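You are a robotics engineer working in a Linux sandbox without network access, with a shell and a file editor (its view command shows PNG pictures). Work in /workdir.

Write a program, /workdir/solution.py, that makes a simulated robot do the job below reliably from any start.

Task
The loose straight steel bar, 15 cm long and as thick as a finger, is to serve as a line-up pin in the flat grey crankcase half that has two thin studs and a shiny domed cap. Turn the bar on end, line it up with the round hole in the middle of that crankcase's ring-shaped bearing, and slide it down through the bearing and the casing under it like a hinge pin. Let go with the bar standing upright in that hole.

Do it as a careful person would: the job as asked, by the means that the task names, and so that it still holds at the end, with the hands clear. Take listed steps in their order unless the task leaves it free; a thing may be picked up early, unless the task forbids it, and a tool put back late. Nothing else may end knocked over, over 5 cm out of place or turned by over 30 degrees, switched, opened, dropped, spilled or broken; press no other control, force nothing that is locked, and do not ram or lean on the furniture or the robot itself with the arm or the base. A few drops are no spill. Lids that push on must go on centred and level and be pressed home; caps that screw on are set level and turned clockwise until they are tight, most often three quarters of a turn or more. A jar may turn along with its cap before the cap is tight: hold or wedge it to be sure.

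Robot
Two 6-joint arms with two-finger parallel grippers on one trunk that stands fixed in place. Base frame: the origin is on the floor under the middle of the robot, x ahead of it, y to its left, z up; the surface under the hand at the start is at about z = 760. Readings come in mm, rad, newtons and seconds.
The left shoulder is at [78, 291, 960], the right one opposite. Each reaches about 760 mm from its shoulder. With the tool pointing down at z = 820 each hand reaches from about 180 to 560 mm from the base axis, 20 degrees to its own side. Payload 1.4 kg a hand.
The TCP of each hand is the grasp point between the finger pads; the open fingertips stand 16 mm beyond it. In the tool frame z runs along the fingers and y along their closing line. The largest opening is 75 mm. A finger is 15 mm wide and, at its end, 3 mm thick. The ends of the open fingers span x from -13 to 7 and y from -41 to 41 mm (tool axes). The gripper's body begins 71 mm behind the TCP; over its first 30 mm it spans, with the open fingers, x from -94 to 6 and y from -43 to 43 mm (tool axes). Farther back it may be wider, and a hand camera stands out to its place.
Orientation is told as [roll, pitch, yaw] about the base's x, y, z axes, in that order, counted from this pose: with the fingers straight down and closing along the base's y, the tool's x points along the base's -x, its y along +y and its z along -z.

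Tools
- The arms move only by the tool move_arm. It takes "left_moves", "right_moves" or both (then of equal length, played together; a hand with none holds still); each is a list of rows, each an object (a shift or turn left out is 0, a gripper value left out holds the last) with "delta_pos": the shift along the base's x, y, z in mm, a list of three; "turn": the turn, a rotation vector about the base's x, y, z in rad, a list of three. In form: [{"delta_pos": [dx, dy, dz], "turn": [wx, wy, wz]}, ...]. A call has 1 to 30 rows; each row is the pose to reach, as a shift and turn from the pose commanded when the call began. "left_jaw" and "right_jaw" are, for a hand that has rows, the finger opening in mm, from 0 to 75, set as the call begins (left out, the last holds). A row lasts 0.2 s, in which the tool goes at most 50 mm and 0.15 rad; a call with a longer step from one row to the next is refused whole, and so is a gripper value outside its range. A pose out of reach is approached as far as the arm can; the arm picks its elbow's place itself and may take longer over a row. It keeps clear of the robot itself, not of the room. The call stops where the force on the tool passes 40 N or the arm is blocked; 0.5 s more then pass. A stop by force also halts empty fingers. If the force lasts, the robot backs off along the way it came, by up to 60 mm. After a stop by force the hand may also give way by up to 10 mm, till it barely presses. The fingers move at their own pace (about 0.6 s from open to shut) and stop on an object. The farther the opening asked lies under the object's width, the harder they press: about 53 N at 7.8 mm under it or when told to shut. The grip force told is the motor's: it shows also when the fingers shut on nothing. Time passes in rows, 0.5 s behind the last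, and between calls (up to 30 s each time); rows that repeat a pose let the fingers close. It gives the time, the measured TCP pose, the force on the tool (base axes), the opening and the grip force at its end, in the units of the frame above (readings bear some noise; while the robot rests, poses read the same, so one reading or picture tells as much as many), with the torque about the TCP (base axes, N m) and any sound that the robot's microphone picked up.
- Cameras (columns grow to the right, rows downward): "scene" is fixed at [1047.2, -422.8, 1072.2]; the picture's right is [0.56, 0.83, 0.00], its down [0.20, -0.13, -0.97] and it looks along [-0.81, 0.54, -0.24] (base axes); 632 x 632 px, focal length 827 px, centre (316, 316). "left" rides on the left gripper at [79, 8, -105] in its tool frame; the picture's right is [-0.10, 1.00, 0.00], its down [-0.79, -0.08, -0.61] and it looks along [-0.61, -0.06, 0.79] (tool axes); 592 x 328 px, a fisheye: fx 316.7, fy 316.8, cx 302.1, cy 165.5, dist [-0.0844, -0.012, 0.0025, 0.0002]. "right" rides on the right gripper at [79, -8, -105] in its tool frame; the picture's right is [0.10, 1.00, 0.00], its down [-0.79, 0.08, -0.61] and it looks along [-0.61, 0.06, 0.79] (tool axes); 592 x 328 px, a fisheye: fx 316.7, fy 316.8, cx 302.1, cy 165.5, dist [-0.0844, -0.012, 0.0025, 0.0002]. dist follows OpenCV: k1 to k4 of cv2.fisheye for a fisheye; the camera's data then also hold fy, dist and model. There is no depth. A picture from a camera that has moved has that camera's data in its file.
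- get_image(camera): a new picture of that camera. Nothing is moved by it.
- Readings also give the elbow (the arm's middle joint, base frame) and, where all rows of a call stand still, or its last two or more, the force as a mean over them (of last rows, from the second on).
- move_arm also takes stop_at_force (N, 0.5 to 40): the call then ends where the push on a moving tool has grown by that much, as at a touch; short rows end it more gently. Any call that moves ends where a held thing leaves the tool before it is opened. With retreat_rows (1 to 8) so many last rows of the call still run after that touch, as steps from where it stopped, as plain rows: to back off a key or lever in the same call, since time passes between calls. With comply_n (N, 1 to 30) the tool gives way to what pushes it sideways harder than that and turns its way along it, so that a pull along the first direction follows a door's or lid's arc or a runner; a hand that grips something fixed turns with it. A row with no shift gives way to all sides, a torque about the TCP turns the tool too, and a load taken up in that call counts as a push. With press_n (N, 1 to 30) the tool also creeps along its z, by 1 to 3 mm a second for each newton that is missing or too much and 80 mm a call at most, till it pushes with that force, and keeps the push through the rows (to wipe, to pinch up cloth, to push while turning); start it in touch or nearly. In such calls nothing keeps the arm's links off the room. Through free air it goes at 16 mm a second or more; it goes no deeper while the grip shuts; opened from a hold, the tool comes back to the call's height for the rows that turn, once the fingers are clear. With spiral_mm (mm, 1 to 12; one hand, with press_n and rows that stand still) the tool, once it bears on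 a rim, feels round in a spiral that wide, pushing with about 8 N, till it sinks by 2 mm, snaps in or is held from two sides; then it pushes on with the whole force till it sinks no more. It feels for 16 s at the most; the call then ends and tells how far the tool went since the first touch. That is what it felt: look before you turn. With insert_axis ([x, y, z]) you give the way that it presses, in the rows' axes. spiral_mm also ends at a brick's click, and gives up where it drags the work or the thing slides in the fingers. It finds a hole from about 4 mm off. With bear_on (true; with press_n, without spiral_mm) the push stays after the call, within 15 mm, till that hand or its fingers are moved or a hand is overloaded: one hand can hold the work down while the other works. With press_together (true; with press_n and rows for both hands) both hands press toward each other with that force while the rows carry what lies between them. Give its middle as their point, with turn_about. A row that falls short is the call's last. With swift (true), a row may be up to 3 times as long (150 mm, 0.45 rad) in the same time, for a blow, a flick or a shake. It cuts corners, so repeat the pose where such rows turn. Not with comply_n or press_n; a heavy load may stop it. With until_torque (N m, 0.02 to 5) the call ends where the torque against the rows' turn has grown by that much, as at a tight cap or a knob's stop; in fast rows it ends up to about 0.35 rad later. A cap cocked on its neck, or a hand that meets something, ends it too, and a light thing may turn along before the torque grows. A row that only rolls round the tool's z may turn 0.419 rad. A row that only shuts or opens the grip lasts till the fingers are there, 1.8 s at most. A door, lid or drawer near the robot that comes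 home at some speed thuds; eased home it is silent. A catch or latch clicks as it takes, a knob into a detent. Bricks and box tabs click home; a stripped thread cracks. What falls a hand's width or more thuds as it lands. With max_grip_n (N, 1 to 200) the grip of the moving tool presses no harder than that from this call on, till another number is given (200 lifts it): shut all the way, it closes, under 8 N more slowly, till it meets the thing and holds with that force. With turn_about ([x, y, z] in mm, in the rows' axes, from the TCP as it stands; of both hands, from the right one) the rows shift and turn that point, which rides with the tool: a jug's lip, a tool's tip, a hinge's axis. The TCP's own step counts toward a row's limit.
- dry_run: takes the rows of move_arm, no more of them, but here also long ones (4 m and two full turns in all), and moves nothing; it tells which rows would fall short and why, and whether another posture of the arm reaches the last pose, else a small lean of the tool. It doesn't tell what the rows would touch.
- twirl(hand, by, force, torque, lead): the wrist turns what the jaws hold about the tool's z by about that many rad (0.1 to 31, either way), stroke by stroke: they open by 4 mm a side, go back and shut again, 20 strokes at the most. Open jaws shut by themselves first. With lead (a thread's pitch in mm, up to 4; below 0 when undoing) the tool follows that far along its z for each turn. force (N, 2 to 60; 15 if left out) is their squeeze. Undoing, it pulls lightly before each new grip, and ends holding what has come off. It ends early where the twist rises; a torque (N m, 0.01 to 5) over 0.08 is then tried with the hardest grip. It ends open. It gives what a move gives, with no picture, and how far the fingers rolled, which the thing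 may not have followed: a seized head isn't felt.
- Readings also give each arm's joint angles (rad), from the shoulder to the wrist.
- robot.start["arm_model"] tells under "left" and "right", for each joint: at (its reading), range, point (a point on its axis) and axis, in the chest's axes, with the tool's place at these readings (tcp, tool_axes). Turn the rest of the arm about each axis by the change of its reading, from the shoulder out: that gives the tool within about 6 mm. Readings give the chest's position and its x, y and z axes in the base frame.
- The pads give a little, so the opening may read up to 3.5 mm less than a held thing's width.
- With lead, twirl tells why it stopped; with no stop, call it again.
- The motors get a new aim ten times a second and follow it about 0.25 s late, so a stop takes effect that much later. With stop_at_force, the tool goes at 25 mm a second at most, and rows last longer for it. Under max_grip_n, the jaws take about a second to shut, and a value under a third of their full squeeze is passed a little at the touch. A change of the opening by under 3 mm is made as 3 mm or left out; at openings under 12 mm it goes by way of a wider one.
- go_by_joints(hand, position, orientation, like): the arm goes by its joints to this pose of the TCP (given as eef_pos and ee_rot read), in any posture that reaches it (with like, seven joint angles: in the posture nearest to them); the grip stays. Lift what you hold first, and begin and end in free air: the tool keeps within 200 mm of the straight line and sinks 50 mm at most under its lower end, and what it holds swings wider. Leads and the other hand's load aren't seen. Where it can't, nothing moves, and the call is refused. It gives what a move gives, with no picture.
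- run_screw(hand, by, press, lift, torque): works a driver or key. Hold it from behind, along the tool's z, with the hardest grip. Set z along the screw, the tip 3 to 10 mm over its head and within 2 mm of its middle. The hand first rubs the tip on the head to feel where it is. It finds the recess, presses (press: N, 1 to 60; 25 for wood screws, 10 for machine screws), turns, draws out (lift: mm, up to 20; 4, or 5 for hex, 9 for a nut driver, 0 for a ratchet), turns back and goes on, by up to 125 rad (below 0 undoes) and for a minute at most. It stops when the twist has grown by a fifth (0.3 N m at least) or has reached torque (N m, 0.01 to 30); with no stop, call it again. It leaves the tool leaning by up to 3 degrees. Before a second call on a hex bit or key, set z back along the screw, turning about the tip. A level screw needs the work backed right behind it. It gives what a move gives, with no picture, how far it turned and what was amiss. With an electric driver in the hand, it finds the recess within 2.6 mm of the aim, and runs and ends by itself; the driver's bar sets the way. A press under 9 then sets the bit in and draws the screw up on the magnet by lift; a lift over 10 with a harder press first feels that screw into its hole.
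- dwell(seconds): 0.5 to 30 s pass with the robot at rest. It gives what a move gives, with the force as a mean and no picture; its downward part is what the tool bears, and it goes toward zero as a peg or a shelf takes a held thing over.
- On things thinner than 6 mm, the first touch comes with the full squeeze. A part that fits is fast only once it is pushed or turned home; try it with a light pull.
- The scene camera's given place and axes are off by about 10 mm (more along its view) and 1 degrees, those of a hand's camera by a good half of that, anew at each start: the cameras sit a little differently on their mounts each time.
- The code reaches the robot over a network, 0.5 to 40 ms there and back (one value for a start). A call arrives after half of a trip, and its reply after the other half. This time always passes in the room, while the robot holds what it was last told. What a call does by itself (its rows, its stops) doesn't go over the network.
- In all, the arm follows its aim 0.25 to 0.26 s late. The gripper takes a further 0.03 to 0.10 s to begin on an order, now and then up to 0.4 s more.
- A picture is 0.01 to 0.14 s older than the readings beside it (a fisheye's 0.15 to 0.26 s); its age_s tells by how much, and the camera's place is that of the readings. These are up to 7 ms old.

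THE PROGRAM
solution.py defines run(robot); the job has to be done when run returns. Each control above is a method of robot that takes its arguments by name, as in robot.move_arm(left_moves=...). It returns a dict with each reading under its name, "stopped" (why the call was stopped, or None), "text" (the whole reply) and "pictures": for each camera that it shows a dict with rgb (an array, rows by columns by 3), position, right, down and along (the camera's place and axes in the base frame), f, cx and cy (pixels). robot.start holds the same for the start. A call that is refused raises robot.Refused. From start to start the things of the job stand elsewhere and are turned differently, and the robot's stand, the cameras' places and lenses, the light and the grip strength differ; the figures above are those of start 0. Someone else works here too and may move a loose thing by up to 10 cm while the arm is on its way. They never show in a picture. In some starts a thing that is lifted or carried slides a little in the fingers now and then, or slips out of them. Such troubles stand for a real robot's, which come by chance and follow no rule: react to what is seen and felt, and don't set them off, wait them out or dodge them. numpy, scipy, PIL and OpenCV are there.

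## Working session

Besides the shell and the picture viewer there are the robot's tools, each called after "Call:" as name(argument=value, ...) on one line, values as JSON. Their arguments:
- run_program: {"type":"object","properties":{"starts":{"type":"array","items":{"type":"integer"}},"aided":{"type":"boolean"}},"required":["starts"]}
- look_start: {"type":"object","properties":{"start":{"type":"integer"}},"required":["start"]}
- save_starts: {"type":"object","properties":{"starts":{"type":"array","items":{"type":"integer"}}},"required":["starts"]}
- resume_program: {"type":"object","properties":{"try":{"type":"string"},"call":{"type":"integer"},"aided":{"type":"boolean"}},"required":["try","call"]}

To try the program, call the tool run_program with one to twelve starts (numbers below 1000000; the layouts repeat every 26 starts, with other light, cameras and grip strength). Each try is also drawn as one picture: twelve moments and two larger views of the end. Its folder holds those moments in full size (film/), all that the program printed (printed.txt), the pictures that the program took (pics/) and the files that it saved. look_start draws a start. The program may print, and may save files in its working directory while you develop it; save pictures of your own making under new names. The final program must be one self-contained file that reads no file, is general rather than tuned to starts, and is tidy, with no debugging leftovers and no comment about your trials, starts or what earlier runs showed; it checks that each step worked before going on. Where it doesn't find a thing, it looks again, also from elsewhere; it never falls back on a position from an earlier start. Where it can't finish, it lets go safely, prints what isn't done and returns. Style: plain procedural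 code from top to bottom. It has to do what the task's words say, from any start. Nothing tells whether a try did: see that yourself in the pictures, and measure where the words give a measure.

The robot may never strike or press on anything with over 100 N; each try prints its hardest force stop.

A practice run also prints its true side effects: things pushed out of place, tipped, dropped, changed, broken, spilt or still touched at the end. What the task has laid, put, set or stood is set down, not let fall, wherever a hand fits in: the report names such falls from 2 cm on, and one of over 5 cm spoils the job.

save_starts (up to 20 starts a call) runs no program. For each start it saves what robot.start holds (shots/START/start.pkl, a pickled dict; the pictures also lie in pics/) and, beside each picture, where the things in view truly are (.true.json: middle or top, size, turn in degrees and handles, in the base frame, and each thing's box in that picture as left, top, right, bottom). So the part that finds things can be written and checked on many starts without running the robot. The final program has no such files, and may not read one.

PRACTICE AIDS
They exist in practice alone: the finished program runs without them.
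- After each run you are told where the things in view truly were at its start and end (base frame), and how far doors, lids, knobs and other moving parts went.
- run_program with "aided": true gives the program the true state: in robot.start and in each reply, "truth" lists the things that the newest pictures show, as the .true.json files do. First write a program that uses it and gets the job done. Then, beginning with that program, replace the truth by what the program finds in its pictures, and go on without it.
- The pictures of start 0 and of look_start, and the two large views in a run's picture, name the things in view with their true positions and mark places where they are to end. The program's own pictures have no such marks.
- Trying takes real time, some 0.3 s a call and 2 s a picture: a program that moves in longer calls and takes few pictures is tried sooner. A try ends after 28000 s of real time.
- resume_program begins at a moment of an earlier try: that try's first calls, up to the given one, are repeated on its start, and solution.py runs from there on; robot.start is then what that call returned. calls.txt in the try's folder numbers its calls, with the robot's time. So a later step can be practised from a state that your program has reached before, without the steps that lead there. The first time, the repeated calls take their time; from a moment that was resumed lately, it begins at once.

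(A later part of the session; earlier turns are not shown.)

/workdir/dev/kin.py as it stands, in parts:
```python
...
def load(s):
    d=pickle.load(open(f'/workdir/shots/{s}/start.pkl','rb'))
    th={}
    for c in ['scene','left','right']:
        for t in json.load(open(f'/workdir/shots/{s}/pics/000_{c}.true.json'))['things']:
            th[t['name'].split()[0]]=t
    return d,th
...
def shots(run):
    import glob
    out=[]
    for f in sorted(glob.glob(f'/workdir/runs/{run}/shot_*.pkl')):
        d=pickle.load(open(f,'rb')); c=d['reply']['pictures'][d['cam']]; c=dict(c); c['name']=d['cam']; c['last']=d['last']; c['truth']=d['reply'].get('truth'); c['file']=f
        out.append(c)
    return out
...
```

```bash
cd /workdir; ls; ls dev; wc -l dev/*.py; cat dev/p1_head.py dev/p2_geom.py
```

```text
dev
pics
runs
shots
solution.py
start0
aided.py
base.py
kin.py
left0.png
p1_head.py
p2_geom.py
p3_motion.py
p4_aided.py
p5_task.py
scene0.png
scene1.png
tail.py
z.png
  504 dev/aided.py
  109 dev/base.py
   59 dev/kin.py
   32 dev/p1_head.py
   93 dev/p2_geom.py
  133 dev/p3_motion.py
   36 dev/p4_aided.py
  210 dev/p5_task.py
   29 dev/tail.py
 1205 total
"""Stand the loose steel bar upright in the bearing bore of the crankcase half.

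One hand takes the bar near its thin end, turns it head down and lowers it through
the bore until its flat head rests on the bench. The other hand's camera measures
the bar against the crankcase, since the arms' own readings are too coarse for that.
Lengths are in mm and angles in rad, in the base frame.
"""
from itertools import product
from types import SimpleNamespace

import cv2
import numpy as np
from scipy import ndimage
from scipy.spatial.transform import Rotation

HANDS = ("left", "right")
SIDE = {"left": 1, "right": -1}
OTHER = {"left": "right", "right": "left"}
UP = np.array([0.0, 0.0, 1.0])
TOOL_DOWN = np.diag([-1.0, 1.0, -1.0])
BENCH = 760.0

# The arms: first axis, link lengths and the TCP as seen from the wrist centre.
ARM_BASE = {hand: np.array([60.0, 300.0 * SIDE[hand], 960.0]) for hand in HANDS}
SHOULDER, UPPER_ARM, FOREARM, FOREARM_KINK, WRIST_LINK = 20.0, 264.0, 252.3, 0.2402, 74.1
WRIST_TO_TCP = np.array([44.5, 0.0, 166.3])

# The bar, measured from the flat face of its head.
BAR_LENGTH, BAR_BALANCE, BAR_GRIP = 150.0, 66.0, 120.0
BAR_AXIS = BENCH + 7.5
GRIP_DEPTH = 11.0


# ---------------------------------------------------------------- geometry

def unit(v):
    return v / np.linalg.norm(v, axis=-1, keepdims=True)


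def level(v):
    return unit(v * [1, 1, 0])


def heading(angle):
    return np.stack([np.cos(angle), np.sin(angle), np.zeros_like(angle)], -1)


def bearing(v):
    return np.arctan2(v[..., 1], v[..., 0])


def turn(vector):
    return Rotation.from_rotvec(vector).as_matrix()


def turn_between(start, end):
    return Rotation.from_matrix(end @ start.T).as_rotvec()


def lean(axis):
    return np.arccos(np.clip(unit(axis)[2], -1, 1))


def wrist_state(hand, p, R):
    """The arm's heading, the wrist's pitch, yaw and roll, and the wrist's place in the arm's plane."""
    centre = p - R @ WRIST_TO_TCP - ARM_BASE[hand]
    swing = bearing(centre)
    local = turn(-swing * UP) @ R
    pitch = np.arctan2(local[0, 2], local[2, 2]) % (2 * np.pi)
    yaw = np.arcsin(np.clip(local[1, 2], -1, 1))
    roll = np.arctan2(local[1, 0], local[1, 1])
    out = np.hypot(centre[0], centre[1]) - SHOULDER - WRIST_LINK * np.sin(pitch)
    return np.array([swing, pitch, yaw, roll]), out, centre[2] - WRIST_LINK * np.cos(pitch)


def wrist_rotation(angles):
    swing, pitch, yaw, roll = angles
    return turn(swing * UP) @ Rotation.from_euler("YXZ", [pitch, -yaw, roll]).as_matrix()


def slack(hand, p, R):
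    """How far a pose is from the arm's limits, in rad or tenths of a metre; below 0 it is out of reach."""
    (_, pitch, yaw, roll), out, up = wrist_state(hand, p, R)
    span = np.hypot(out, up)
    bend = np.arccos(np.clip((span**2 - UPPER_ARM**2 - FOREARM**2) / (2 * UPPER_ARM * FOREARM), -1, 1))
    upper = np.arctan2(out, up) - np.arctan2(FOREARM * np.sin(bend), UPPER_ARM + FOREARM * np.cos(bend))
    flex = pitch - upper - bend - FOREARM_KINK
    return min((508 - span) / 100, (span - 170) / 100, 1.5 - abs(flex), 1.4 - abs(yaw), 2.0 - abs(roll))


def reachable(hand, p, R):
    """The pose with the fingers tipped outward as little as it takes to reach it."""
    axis = np.cross(level(p - ARM_BASE[hand]), UP)
    tipped = [turn(axis * angle) @ R for angle in np.arange(0, 0.6, 0.02)]
    return p, next((T for T in tipped if slack(hand, p, T) >= 0), R)


def grip_pose(point, to_head, back, slant):
    """The pose that holds the bar at a point, coming from `back` and slanted toward the bar's head."""
    z = unit(to_head * np.sin(slant) - back * np.cos(slant))
    x = unit(to_head - z * (to_head @ z))
    return point - GRIP_DEPTH * z, np.column_stack([x, np.cross(z, x), z])


def camera_pose(rig, hand, place, target, above, roll=0.0):
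    """The pose that puts the hand's camera at a place, the target `above` rad clear of its axis."""
    offset, mount = rig.mount[hand]
    sight = unit(target - place)
    up = turn(sight * roll) @ unit(UP - sight * sight[2])
    along = sight * np.cos(above) + up * np.sin(above)
    down = up * np.cos(above) - sight * np.sin(above)
    R = np.column_stack([np.cross(down, along), down, along]) @ mount.T
    return place - R @ offset, R


def view_pose(rig, hand, target, azimuth, elevations, distance, above):
    """The first reachable pose that looks at the target from that side, or None."""
    rolls = sorted(np.radians(np.arange(-55, 56, 5)), key=abs)
    for elevation, roll in product(np.radians(elevations), rolls):
        place = target + distance * (heading(azimuth) * np.cos(elevation) + UP * np.sin(elevation))
        pose = camera_pose(rig, hand, place, target, above, roll)
        if slack(hand, *pose) > 0.03:
            return pose
    return None
```

```bash
cd /workdir; cat dev/p3_motion.py dev/p4_aided.py
```

```text
# ---------------------------------------------------------------- moving

def read_pose(reply, hand):
    R = Rotation.from_euler("xyz", reply[hand + "_ee_rot"]).as_matrix() @ TOOL_DOWN
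    return np.array(reply[hand + "_eef_pos"], float), R


def pose(rig, hand):
    return read_pose(rig.now, hand)


def holds_bar(rig, hand):
    return 5 < rig.now[hand + "_width"] < 21 and rig.now[hand + "_gripper_force"] > 15


def follow(rig, hand, path, jaw=None):
    """Play a list of poses; tell whether all of them were played."""
    for first in range(0, len(path), 30):
        p0, R0 = rig.aim[hand]
        part = path[first:first + 30]
        order = {hand + "_moves": [{"delta_pos": (p - p0).tolist(), "turn": turn_between(R0, R).tolist()}
                                   for p, R in part]}
        if jaw is not None:
            order[hand + "_jaw"] = jaw
        rig.now = rig.robot.move_arm(**order)
        p, R = pose(rig, hand)
        astray = np.linalg.norm(p - part[-1][0]) > 35 or np.linalg.norm(turn_between(R, part[-1][1])) > 0.12
        if rig.now["stopped"] or astray:
            rig.aim[hand] = (p, R)
            return False
        rig.aim[hand] = part[-1]
    return True


def straight(rig, hand, p, R=None, step=20.0, rest=1, jaw=None):
    """A short move of the commanded pose along a straight line."""
    p0, R0 = rig.aim[hand]
    spin = np.zeros(3) if R is None else turn_between(R0, R)
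    rows = int(max(1, np.ceil(np.linalg.norm(p - p0) / step), np.ceil(np.linalg.norm(spin) / 0.08)))
    path = [(p0 + (p - p0) * t, turn(spin * t) @ R0) for t in np.arange(1, rows + 1) / rows]
    return follow(rig, hand, path + path[-1:] * rest, jaw)


def shift(rig, hand, by, **options):
    return straight(rig, hand, rig.aim[hand][0] + by, **options)


def set_jaw(rig, hand, opening):
    return follow(rig, hand, [rig.aim[hand]] * 5, opening)


def travel(rig, hand, p, R, pace=1.0, jaw=None):
    """A long move that turns the wrist the way its joints allow, easing in and out."""
    p0, R0 = rig.aim[hand]
    a0, a1 = wrist_state(hand, p0, R0)[0], wrist_state(hand, p, R)[0]
    rows = int(max(np.linalg.norm(p - p0) / 28, np.linalg.norm(a1 - a0) / 0.085) / pace) + 1
    while True:
        t = np.arange(1, rows + 1) / rows
        t = t - 0.1 * np.sin(2 * np.pi * t) / 2
        path = [reachable(hand, p0 + (p - p0) * k, wrist_rotation(a0 + (a1 - a0) * k)) for k in t]
        turns = [np.linalg.norm(turn_between(a[1], b[1])) for a, b in zip([(p0, R0)] + path, path)]
        if max(turns) < 0.14 or rows > 120:
            break
        rows += 1 + rows // 5
    return follow(rig, hand, limit_turns(R0, path) + path[-1:] * 2, jaw)


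def limit_turns(R, path):
    """The same path with further rows wherever one row would turn too far."""
    rows = []
    for p, goal in path:
        spin = turn_between(R, goal)
        parts = int(np.linalg.norm(spin) / 0.14) + 1
        rows += [(p, turn(spin * (k + 1) / parts) @ R) for k in range(parts)]
        R = goal
    return rows


def rise(rig, hand, height):
    """Lift the hand straight up to at least that height."""
    p, R = rig.aim[hand]
    return p[2] > height - 5 or travel(rig, hand, np.array([p[0], p[1], height]), R)


def park(rig, hand):
    """Take an empty hand back to its own side, out of the other one's way."""
    place = ARM_BASE[hand] + [230, 50 * SIDE[hand], -10]
    if np.linalg.norm(rig.aim[hand][0] - place) > 20:
        rise(rig, hand, BENCH + 150)
        travel(rig, hand, place, turn(0.2 * SIDE[hand] * UP) @ TOOL_DOWN, jaw=75)


def steer(rig, hand, point, goal, R=None, tolerance=2.0, tries=4):
    """Bring a point that rides with the tool to its goal by the readings, against sag and friction."""
    for attempt in range(tries):
        p_read, R_read = pose(rig, hand)
        spin = turn_between(R_read, R) if R is not None and attempt < tries - 2 else np.zeros(3)
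        miss = goal - p_read - R_read @ point
        if np.linalg.norm(miss) < tolerance and np.linalg.norm(spin) < 0.015:
            break
        p_aim, R_aim = rig.aim[hand]
        R_new = turn(spin) @ R_aim
        if not straight(rig, hand, p_aim + miss + (R_aim - R_new) @ point, R_new):
            return False
    return True


def lower(rig, hand, point, goal, clear):
    """Lower the tool until it is held up, keeping a point that rides with it over the goal.

    The steps are short below `clear` mm over the goal. Gives the height over the goal at
    which the point came to rest, or None if nothing was met or the move was cut short.
    """
    lag = 0.0
    for _ in range(40):
        p, R = pose(rig, hand)
        miss = goal - p - R @ point
        if miss[2] > 22:
            return None
        step = np.clip(-miss[2] - clear, 4, 14)
        sideways = np.clip(miss * [0.6, 0.6, 0], -3, 3) if lag < 2 else 0
        if not shift(rig, hand, sideways - step * UP, step=8, rest=0):
            return None
        p_new, R_new = pose(rig, hand)
        height = (p_new + R_new @ point - goal)[2]
        sunk = -miss[2] - height
        lag = lag + step - sunk if sunk < 0.4 * step else 0.0
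        pressed = (p_new - rig.aim[hand][0])[2]
        if lag > 5 and pressed > 7 or lag > 20:
            return height
    return None

CASE_TOP=818.; HOVER=55.; CARRY=80.
CASE_HULL=np.array([(-178,15),(-165,68),(-30,105),(40,110),(95,60),(105,-20),(110,-165),(30,-205),(-60,-150),(-75,-50)],np.float32)
def case_distance(case, point):
    local=turn(-case.yaw*UP)@(point-case.bore)
    return -cv2.pointPolygonTest(CASE_HULL,(float(local[0]),float(local[1])),True)
def look(rig, camera):
    r=rig.robot.get_image(camera=camera); rig.truth=r.get('truth'); return r['pictures'][camera]
def thing(T,name):
    for t in T:
        if t['name'].startswith(name): return t
def true_bar(rig,cam):
    look(rig,cam); t=thing(rig.truth,'ext')
    if t is None: look(rig,'scene'); t=thing(rig.truth,'ext')
    return np.array(t['centre'])-np.outer([75,-75],heading(np.radians(t['yaw'])))
def find_case(rig):
    hand='right'
    park(rig,'left')
    travel(rig,hand,*view_pose(rig,hand,np.array([650.,-100,810]),np.radians(190),(50,45,40),390,0.24))
    look(rig,hand); t=thing(rig.truth,'domed')
    return SimpleNamespace(bore=np.array(t['centre'])*[1,1,0]+[5,105,760],yaw=0.)
def find_bar(rig,case):
    bar=true_bar(rig,'scene'); c=bar.mean(0)
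    hand='left' if c[1]>-20 else 'right'
    park(rig,OTHER[hand]); rise(rig,hand,BENCH+130)
    travel(rig,hand,*view_pose(rig,hand,c,bearing(ARM_BASE[hand]-c),(62,56,50,44,38),280,0.17),jaw=75)
    return true_bar(rig,hand)
def track_bar(rig,hand,bar):
    new=true_bar(rig,hand)
    return new if np.abs(new-bar).max()<30 else None
def measure_bar(rig,watcher,views,case,ends):
    for i,v in enumerate(views):
        if i: travel(rig,watcher,*v)
        look(rig,watcher)
    views.reverse()
    t=thing(rig.truth,'ext'); print('expected',ends.round(1).tolist())
    return ends+np.array(t['centre'])-ends.mean(0)
```

```bash
cd /workdir; cat dev/p5_task.py dev/tail.py dev/kin.py
```

```text
# ---------------------------------------------------------------- planning

def pick_pose(bar, station, facing, slant, tip):
    """The pose that takes the lying bar `station` mm from its head, tipped about the bar by `tip`."""
    axis = level(bar[0] - bar[1])
    point = (bar[0] - station * axis) * [1, 1, 0] + BAR_AXIS * UP
    return grip_pose(point, facing * axis, turn(axis * tip) @ UP, slant)


def pin_pose(hand, case, slant, height):
    """The pose that holds the bar upright over the bore, its head `height` over the bench."""
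    point = case.bore + (BAR_GRIP + height) * UP
    return grip_pose(point, -UP, level(ARM_BASE[hand] - case.bore), slant)


def watch_poses(rig, hand, case):
    """Two poses from which the hand's camera sees the bore from different sides."""
    own = bearing(ARM_BASE[hand] - case.bore)
    poses = [view_pose(rig, hand, case.bore + 45 * UP, own - SIDE[hand] * swing, (38, 33), 325, 0.22)
             for swing in np.radians(np.arange(0, 51, 5))]
    poses = [each for each in poses if each is not None]
    return [poses[0], poses[-1]] if len(poses) > 5 else []


def clearance(case, p, R):
    """The least level distance of the low parts of the hand from the crankcase and its studs."""
    parts = p + np.array([[0, -30, 16], [0, 30, 16], [-45, -40, -35], [-45, 40, -35], [-94, 0, -71]]) @ R.T
    return min(case_distance(case, part) + max(0, part[2] - CASE_TOP) for part in parts)


def pick_slack(hand, case, p, R):
    return min(slack(hand, p, R), slack(hand, p + HOVER * UP, R), clearance(case, p, R) / 100)


def pin_options(rig, case):
    """The hands and slants with which the bar can be set into the bore, each with its slack."""
    options = []
    for hand in HANDS:
        if watch_poses(rig, OTHER[hand], case):
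            for slant in np.radians([20, 14]):
                room = min(slack(hand, *pin_pose(hand, case, slant, height)) for height in (0, CARRY))
                if room > 0.08:
                    options.append((hand, slant, room))
    return options


def plan_pin_grip(case, options, bar, tips=(0, -0.12, 0.12)):
    """The best grip on the lying bar that also serves to set it into the bore."""
    best = SimpleNamespace(merit=-np.inf)
    for (hand, slant, room), tip in product(options, tips):
        grip = SimpleNamespace(hand=hand, station=BAR_GRIP, facing=1, slant=slant, tip=tip)
        room = min(room, pick_slack(hand, case, *pick_pose(bar, BAR_GRIP, 1, slant, tip)), 0.25)
        grip.merit = room - 0.4 * abs(tip) - 0.3 * abs(slant - np.radians(20))
        if grip.merit > best.merit:
            best = grip
    return best


def plan_relay(case, options, bar):
    """A grip at the bar's balance point, and where to lay the bar so that it can be taken for the bore."""
    grips = []
    for hand, facing, slant, tip in product(HANDS, (1, -1), (0, -0.2, 0.2, -0.4), (0, -0.15, 0.15, -0.3, 0.3)):
        room = pick_slack(hand, case, *pick_pose(bar, BAR_BALANCE, facing, slant, tip))
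        merit = min(room, 0.15) - 0.15 * abs(slant) - 0.3 * abs(tip)
        if room > 0:
            grips.append(SimpleNamespace(hand=hand, station=BAR_BALANCE, facing=facing, slant=slant, tip=tip,
                                         merit=merit))
    grips = sorted(grips, key=lambda grip: -grip.merit)[:8]
    middle = bar.mean(0)
    nearest = min(middle[0], case.bore[0] - 290)
    spots = []
    for x, y, angle in product(np.arange(0, 121, 40), np.arange(-100, 261, 40), np.radians(np.arange(0, 360, 20))):
        centre = np.array([max(nearest, 320) + x, y, BAR_AXIS])
        spot = centre + np.outer([0.5, -0.5], heading(angle)) * BAR_LENGTH
        if case_distance(case, centre) > 105 and spot[:, 0].min() > nearest - 45:
            merit = plan_pin_grip(case, options, spot, tips=(0,)).merit
            if merit > 0.08:
                spots.append((merit - np.linalg.norm(centre - middle) / 2000, spot))
    best = (-np.inf, None, None)
    for (merit, spot), grip in product(sorted(spots, key=lambda each: -each[0])[:150], grips):
        if merit + grip.merit > best[0]:
            if pick_slack(grip.hand, case, *pick_pose(spot, grip.station, grip.facing, grip.slant, grip.tip)) > 0.04:
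                best = (merit + grip.merit, grip, spot)
    return best[1:]


# ---------------------------------------------------------------- the steps of the job

def take(rig, case, grip, bar):
    """Come over the bar, look at it again, set the fingertips on the bench round it and lift it."""
    hand = grip.hand
    how = (grip.station, grip.facing, grip.slant, grip.tip)
    park(rig, OTHER[hand])
    p, R = pick_pose(bar, *how)
    rise(rig, hand, BENCH + 130)
    if not travel(rig, hand, p + 115 * UP, R, jaw=55):
        return False
    for _ in range(4):
        if not travel(rig, hand, p + HOVER * UP, R):
            return False
        steer(rig, hand, np.zeros(3), p + HOVER * UP, tolerance=4, tries=1)
        bar = track_bar(rig, hand, bar)
        if bar is None:
            return False
        p, R = pick_pose(bar, *how)
        if pick_slack(hand, case, p, R) < -0.06:
            return False
        p_read, R_read = pose(rig, hand)
        if np.linalg.norm((p - p_read)[:2]) < 12 and np.linalg.norm(turn_between(R_read, R)) < 0.12:
            break
    else:
        return False
    steer(rig, hand, np.zeros(3), p + 28 * UP, R, tries=3)
    rest = lower(rig, hand, np.zeros(3), p, clear=10)
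    if rest is None or rest > 12:
        shift(rig, hand, 50 * UP)
        return False
    set_jaw(rig, hand, 0)
    if holds_bar(rig, hand):
        shift(rig, hand, 50 * UP, step=12)
    if not holds_bar(rig, hand):
        set_jaw(rig, hand, 45)
        shift(rig, hand, 30 * UP)
        return False
    return True


def lay_down(rig, hand, p, R):
    """Lay the held bar on the bench with the hand at that pose, and let go."""
    start, R_start = rig.aim[hand]
    a0, a1 = wrist_state(hand, start, R_start)[0], wrist_state(hand, p, R)[0]
    over = p + 38 * UP
    carried = travel(rig, hand, over, wrist_rotation(np.r_[a1[:3], a0[3]]), pace=0.8)
    if carried and holds_bar(rig, hand) and travel(rig, hand, over, R) and holds_bar(rig, hand):
        lower(rig, hand, np.zeros(3), p, clear=10)
    set_jaw(rig, hand, 40)
    shift(rig, hand, 60 * UP)


def set_in_bore(rig, case, grip):
    """Turn the held bar on end, line it up, slide it down the bore and let go. Tell whether that was done."""
    hand, watcher = grip.hand, OTHER[grip.hand]
    p, R = pin_pose(hand, case, grip.slant, CARRY)
    back = level(ARM_BASE[hand] - case.bore)
    held = (case.bore + np.outer([CARRY, CARRY + BAR_LENGTH], UP) - p) @ R
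    views = watch_poses(rig, watcher, case)
    for move in (lambda: rise(rig, hand, BENCH + 100), lambda: travel(rig, hand, p + 210 * back + 10 * UP, R, 0.8)):
        if not (move() and holds_bar(rig, hand)):
            return False
    for view in views:
        travel(rig, watcher, *view, jaw=75)
        look(rig, watcher)
    views.reverse()
    if not (travel(rig, hand, p + 10 * UP, R, 0.6) and holds_bar(rig, hand)):
        return False
    for _ in range(5):
        ends = measure_bar(rig, watcher, views, case, pose(rig, hand)[0] + held @ pose(rig, hand)[1].T)
        if not holds_bar(rig, hand):
            return False
        p, R = pose(rig, hand)
        held = (ends - p) @ R
        off, tilt = np.linalg.norm((ends[0] - case.bore)[:2]), lean(ends[1] - ends[0])
        print(f"over the bore: {off:.1f} mm off its middle, leaning {np.degrees(tilt):.1f} degrees")
        upright = turn(np.cross(unit(ends[1] - ends[0]), UP)) @ R
        steer(rig, hand, held[0], case.bore + 68 * UP, upright)
        if off < 8 and tilt < 0.06:
            break
    rest = lower(rig, hand, held[0], case.bore, clear=8)
    print('rest', rest)
    if not holds_bar(rig, hand):
        return False
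    ends = measure_bar(rig, watcher, views, case, pose(rig, hand)[0] + held @ pose(rig, hand)[1].T)
    set_jaw(rig, hand, 55)
    shift(rig, hand, 80 * back + 35 * UP, step=15)
    park(rig, hand)
    ends = measure_bar(rig, watcher, views, case, case.bore + np.outer([0, BAR_LENGTH], UP))
    park(rig, watcher)
    return True


def start_rig(robot):
    """The program's record of the robot: last readings, commanded poses and the cameras' mounts."""
    rig = SimpleNamespace(robot=robot, now=robot.start, aim={}, mount={})
    for hand in HANDS:
        p, R = rig.aim[hand] = read_pose(robot.start, hand)
        camera = robot.start["pictures"][hand]
        axes = np.column_stack([camera["right"], camera["down"], camera["along"]])
        rig.mount[hand] = (R.T @ (camera["position"] - p), Rotation.from_matrix(R.T @ axes).as_matrix())
    return rig


def run(robot):
    rig = start_rig(robot)
    case = find_case(rig)
    options = pin_options(rig, case)
    for _ in range(8):
        bar = find_bar(rig, case)
        grip = plan_pin_grip(case, options, bar)
        print(grip)
        if grip.merit > 0.03:
            if take(rig, case, grip, bar):
                if set_in_bore(rig, case, grip):
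                    return
                set_jaw(rig, grip.hand, 75)
        else:
            grip, spot = plan_relay(case, options, bar)
            print(grip, spot)
            if take(rig, case, grip, bar):
                lay_down(rig, grip.hand, *pick_pose(spot, grip.station, grip.facing, grip.slant, grip.tip))


import pickle as _pickle, time as _time
np.set_printoptions(precision=3, suppress=True, linewidth=170)
_run = run
class _Spy:
    def __init__(s, robot):
        s.r = robot; s.start = robot.start; s.Refused = robot.Refused; s.n = 0; s.last = robot.start
    def move_arm(s, **kw):
        r = s.last = s.r.move_arm(**kw)
        for h in HANDS:
            if h + '_moves' in kw:
                m = kw[h + '_moves']
                print(f"  | {r['t']:.1f} {h[0]} {len(m)} d{np.round(m[-1]['delta_pos'],1).tolist()} {np.degrees(np.linalg.norm(m[-1]['turn'])):.1f} p{r[h+'_eef_pos']} F{r[h+'_ft_force']} w{r[h+'_width']} {r[h+'_gripper_force']}", r['stopped'] or '', [l for l in r['text'].split('\n') if 'sound' in l or 'short' in l or 'heard' in l] or '')
        return r
    def get_image(s, camera):
        import sys
        r = s.r.get_image(camera=camera); s.n += 1
        f = sys._getframe(); chain = []
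        while f: chain.append(f.f_code.co_name); f = f.f_back
        _pickle.dump({'reply': r, 'last': {k: v for k, v in s.last.items() if k != 'pictures'}, 'cam': camera, 'chain': chain}, open(f'shot_{s.n:02d}_{camera}.pkl', 'wb'))
        t = [t for t in r.get('truth') or [] if t['name'].startswith('ext')]
        print(f'  # shot {s.n} {camera} {chain[2:4]}', [(x['centre'], x['yaw'], x['tilt'], x['foot_top_z']) for x in t])
        return r
    def __getattr__(s, k): return getattr(s.r, k)
def run(robot):
    t = _time.process_time()
    _run(_Spy(robot))
    print('cpu', round(_time.process_time() - t))
import numpy as np, pickle, json, cv2
from scipy.spatial.transform import Rotation as Rot
DOWN=np.diag([-1.,1.,-1.])
def unit(v):
    v=np.asarray(v,float); return v/np.linalg.norm(v,axis=-1,keepdims=True)
def rot_of(rpy): return Rot.from_euler('xyz',rpy).as_matrix()@DOWN
def rpy_of(R): return Rot.from_matrix(R@DOWN).as_euler('xyz')
def rv(v): return Rot.from_rotvec(v).as_matrix()
def fk(m,q,chest=np.array([0,0,960.])):
    R=np.eye(3); t=np.zeros(3)
    for a,p,d in zip(m['axis'],m['point'],np.array(q)-m['at']):
        r=rv(np.array(a)*d); p=np.array(p)
        t=t+R@(p-r@p); R=R@r
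    return R@m['tcp']+t+chest, R@np.array(m['tool_axes']).T
def ik(hand,p,R):
    s=1 if hand=='left' else -1
    W=np.array(p)-166.3*R[:,2]-44.5*R[:,0]-[60,300*s,960]
    h=np.arctan2(W[1],W[0]); e=np.array([np.cos(h),np.sin(h),0]); n=np.array([-e[1],e[0],0])
    z=R[:,2]
    pitch=np.arctan2(z@e,z[2])%(2*np.pi)
    yaw=np.arcsin(np.clip(z@n,-1,1))
    u=np.sin(pitch)*e+np.cos(pitch)*np.array([0,0,1.])
    x0=np.cross(n,u)
    roll=np.arctan2(np.cross(x0,R[:,0])@z,x0@R[:,0])
    a=W@e-20-74.1*np.sin(pitch); b=W[2]-74.1*np.cos(pitch)
    d=np.hypot(a,b)
    c=(d*d-264**2-252.3**2)/(2*264*252.3)
    bend=np.arccos(np.clip(c,-1,1))
    q2=np.arctan2(a,b)-np.arctan2(252.3*np.sin(bend),264+252.3*np.cos(bend))
    q4=bend+0.2402
    return np.array([-s*h,q2,0,q4,pitch-q2-q4,np.pi/2+s*yaw,-s*roll]),d
def load(s):
    d=pickle.load(open(f'/workdir/shots/{s}/start.pkl','rb'))
    th={}
    for c in ['scene','left','right']:
        for t in json.load(open(f'/workdir/shots/{s}/pics/000_{c}.true.json'))['things']:
            th[t['name'].split()[0]]=t
    return d,th
def project(c,P):
    v=(np.asarray(P,float)-c['position'])@np.array([c['right'],c['down'],c['along']]).T
    r=np.hypot(v[...,0],v[...,1])+1e-9
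    if 'dist' in c:
        t=np.arctan2(r,v[...,2]); k=c['dist']
        s=t*(1+k[0]*t**2+k[1]*t**4+k[2]*t**6+k[3]*t**8)/r
    else: s=1/v[...,2]
    return np.stack([c['cx']+c['f']*s*v[...,0],c['cy']+c.get('fy',c['f'])*s*v[...,1]],-1)
def shots(run):
    import glob
    out=[]
    for f in sorted(glob.glob(f'/workdir/runs/{run}/shot_*.pkl')):
        d=pickle.load(open(f,'rb')); c=d['reply']['pictures'][d['cam']]; c=dict(c); c['name']=d['cam']; c['last']=d['last']; c['truth']=d['reply'].get('truth'); c['file']=f
        out.append(c)
    return out
def rectify(c,centre,half,res,img=None):
    n=int(2*half/res); g=(np.arange(n)-(n-1)/2)*res
    X,Y=np.meshgrid(-g,-g,indexing='ij')
    P=np.stack([X+centre[0],Y+centre[1],np.full_like(X,centre[2])],-1)
    uv=project(c,P).astype(np.float32)
    return cv2.remap(c['rgb'] if img is None else img,uv[...,0],uv[...,1],cv2.INTER_CUBIC)
```

```bash
cd /workdir; ls runs; ls runs/008_start0; ls runs/004_start4; cat > dev/sheet.py <<'E'
import sys; sys.path.insert(0,'/workdir/dev')
from kin import *
import pickle
def sheet(imgs,cols,name,labels=None):
    h=max(i.shape[0] for i in imgs); w=max(i.shape[1] for i in imgs)
    rows=(len(imgs)+cols-1)//cols
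    S=np.zeros((rows*h,cols*w,3),np.uint8)
    for k,i in enumerate(imgs):
        if i.ndim==2: i=np.dstack([i]*3)
        i=np.ascontiguousarray(np.clip(i,0,255).astype(np.uint8))
        if labels: cv2.putText(i,str(labels[k]),(3,14),0,0.45,(255,255,0),1)
        S[k//cols*h:k//cols*h+i.shape[0],k%cols*w:k%cols*w+i.shape[1]]=i
    cv2.imwrite(name,S[...,::-1])
if __name__=='__main__':
    S=shots(sys.argv[1])
    sheet([c['rgb'] for c in S],3,'/workdir/dev/z.png',[c['file'].split('/')[-1][5:-4]+' '+' '.join(pickle.load(open(c['file'],'rb')).get('chain',[])[2:4]) for c in S])
E
python3 dev/sheet.py 008_start0
```

```text
002_start1
004_start4
005_start3
006_start3
007_start3
008_start0
008_start1
008_start10
008_start11
008_start13
008_start17
008_start18
008_start2
008_start22
008_start23
008_start4
008_start6
calls.txt
film
film.png
pics
printed.txt
shot_01_right.pkl
shot_02_scene.pkl
shot_03_left.pkl
shot_04_right.pkl
shot_05_scene.pkl
shot_06_right.pkl
shot_07_right.pkl
shot_08_left.pkl
shot_09_left.pkl
shot_10_left.pkl
shot_11_left.pkl
shot_12_left.pkl
shot_13_left.pkl
shot_14_left.pkl
shot_15_left.pkl
shot_16_left.pkl
shot_17_left.pkl
solution.py
calls.txt
film
film.png
pics
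printed.txt
shot_01_right.pkl
shot_02_right.pkl
shot_03_right.pkl
shot_04_right.pkl
shot_05_right.pkl
shot_06_right.pkl
shot_07_scene.pkl
solution.py
```

View /workdir/dev/z.png

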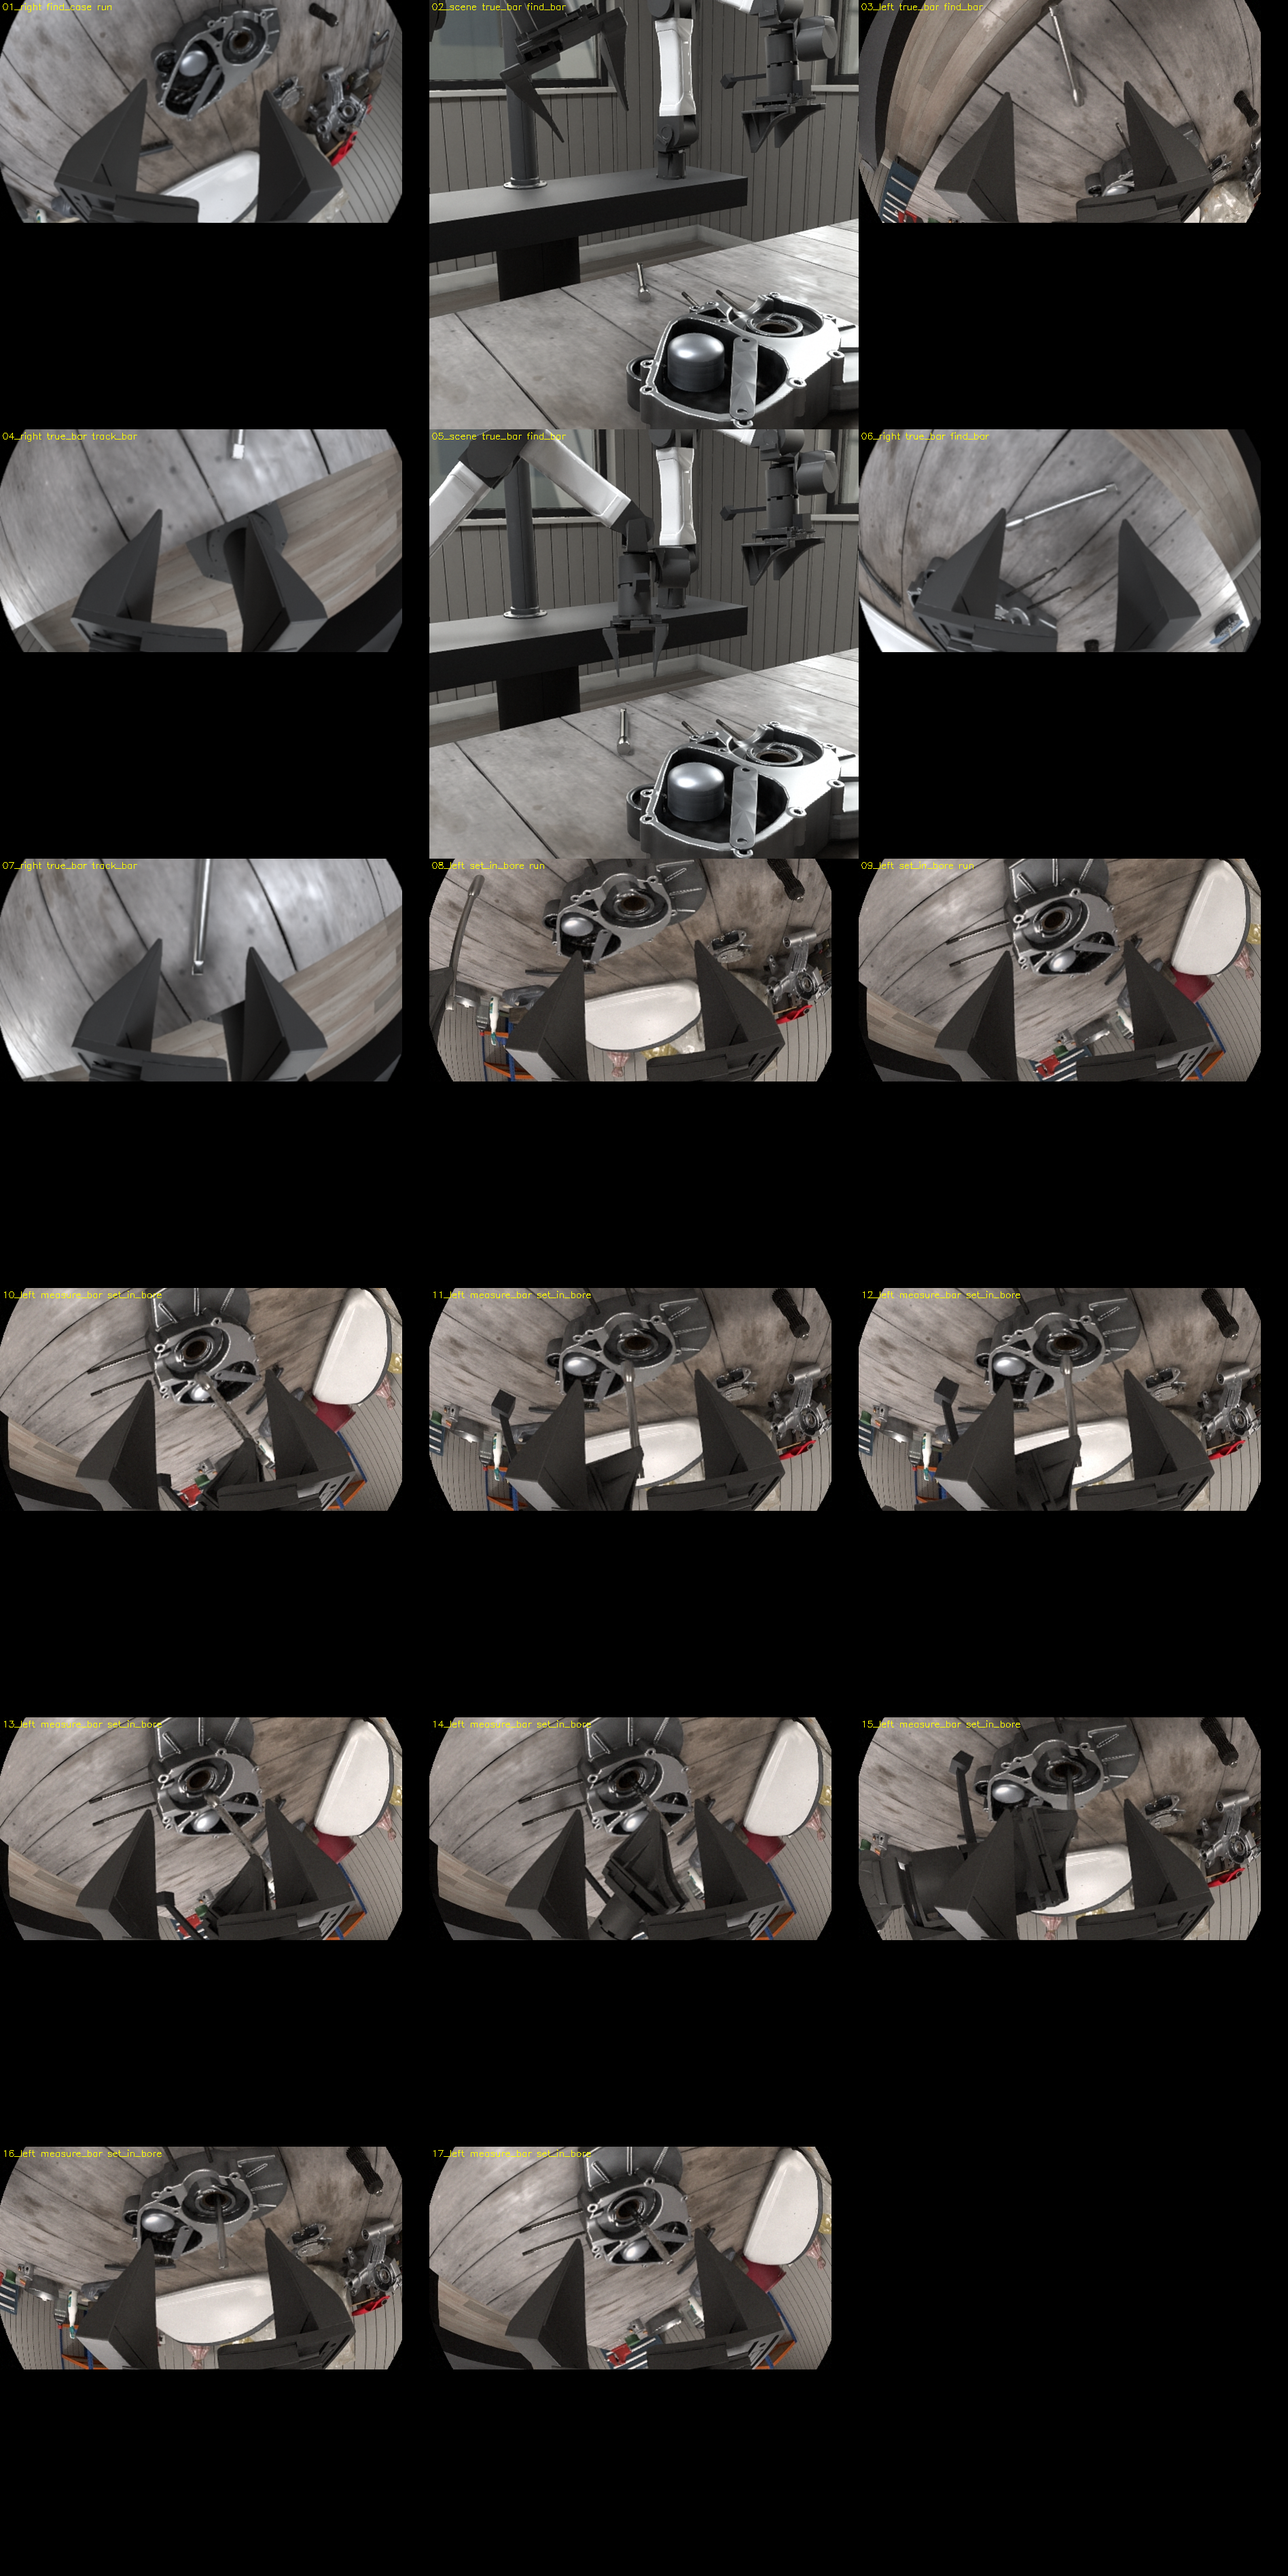

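```bash
cd /workdir/dev; cat > t1.py <<'E'
from kin import *
from sheet import sheet
S=shots('004_start4')
for c in S: print(c['name'],np.round(c['position']),np.round(c['along'],2))
print([ (t['name'],t.get('centre'),t.get('top')) for t in S[0]['truth'] or []])
S=[c for c in S if c['name']!='scene']
sheet([c['rgb'] for c in S],3,'z.png')
E
python3 t1.py
```

```text
right [ 321. -156. 1095.] [ 0.62  0.07 -0.78]
right [ 403. -133.  982.] [ 0.83  0.43 -0.36]
right [ 420.  -55. 1006.] [ 0.79 -0.11 -0.6 ]
right [ 528.  -48. 1039.] [ 0.22 -0.28 -0.93]
right [ 543.  -46. 1053.] [ 0.4  -0.24 -0.89]
right [ 500.  -58. 1156.] [ 0.77 -0.28 -0.58]
scene [  66.  736. 1178.] [ 0.27 -0.9  -0.34]
[('extension bar', [287.0, 124.0, 769.0], None), ('stator seat on the outer side of the flywheel side', None, [607.0, -57.0, 777.0]), ('domed hub cap', [602.0, -162.0, 798.0], None), ('flywheel side crankcase', [580.0, -100.0, 789.0], None), ('steel strap', [677.0, -169.0, 819.0], None), ('gear cluster', [630.0, 200.0, 805.0], None)]
```

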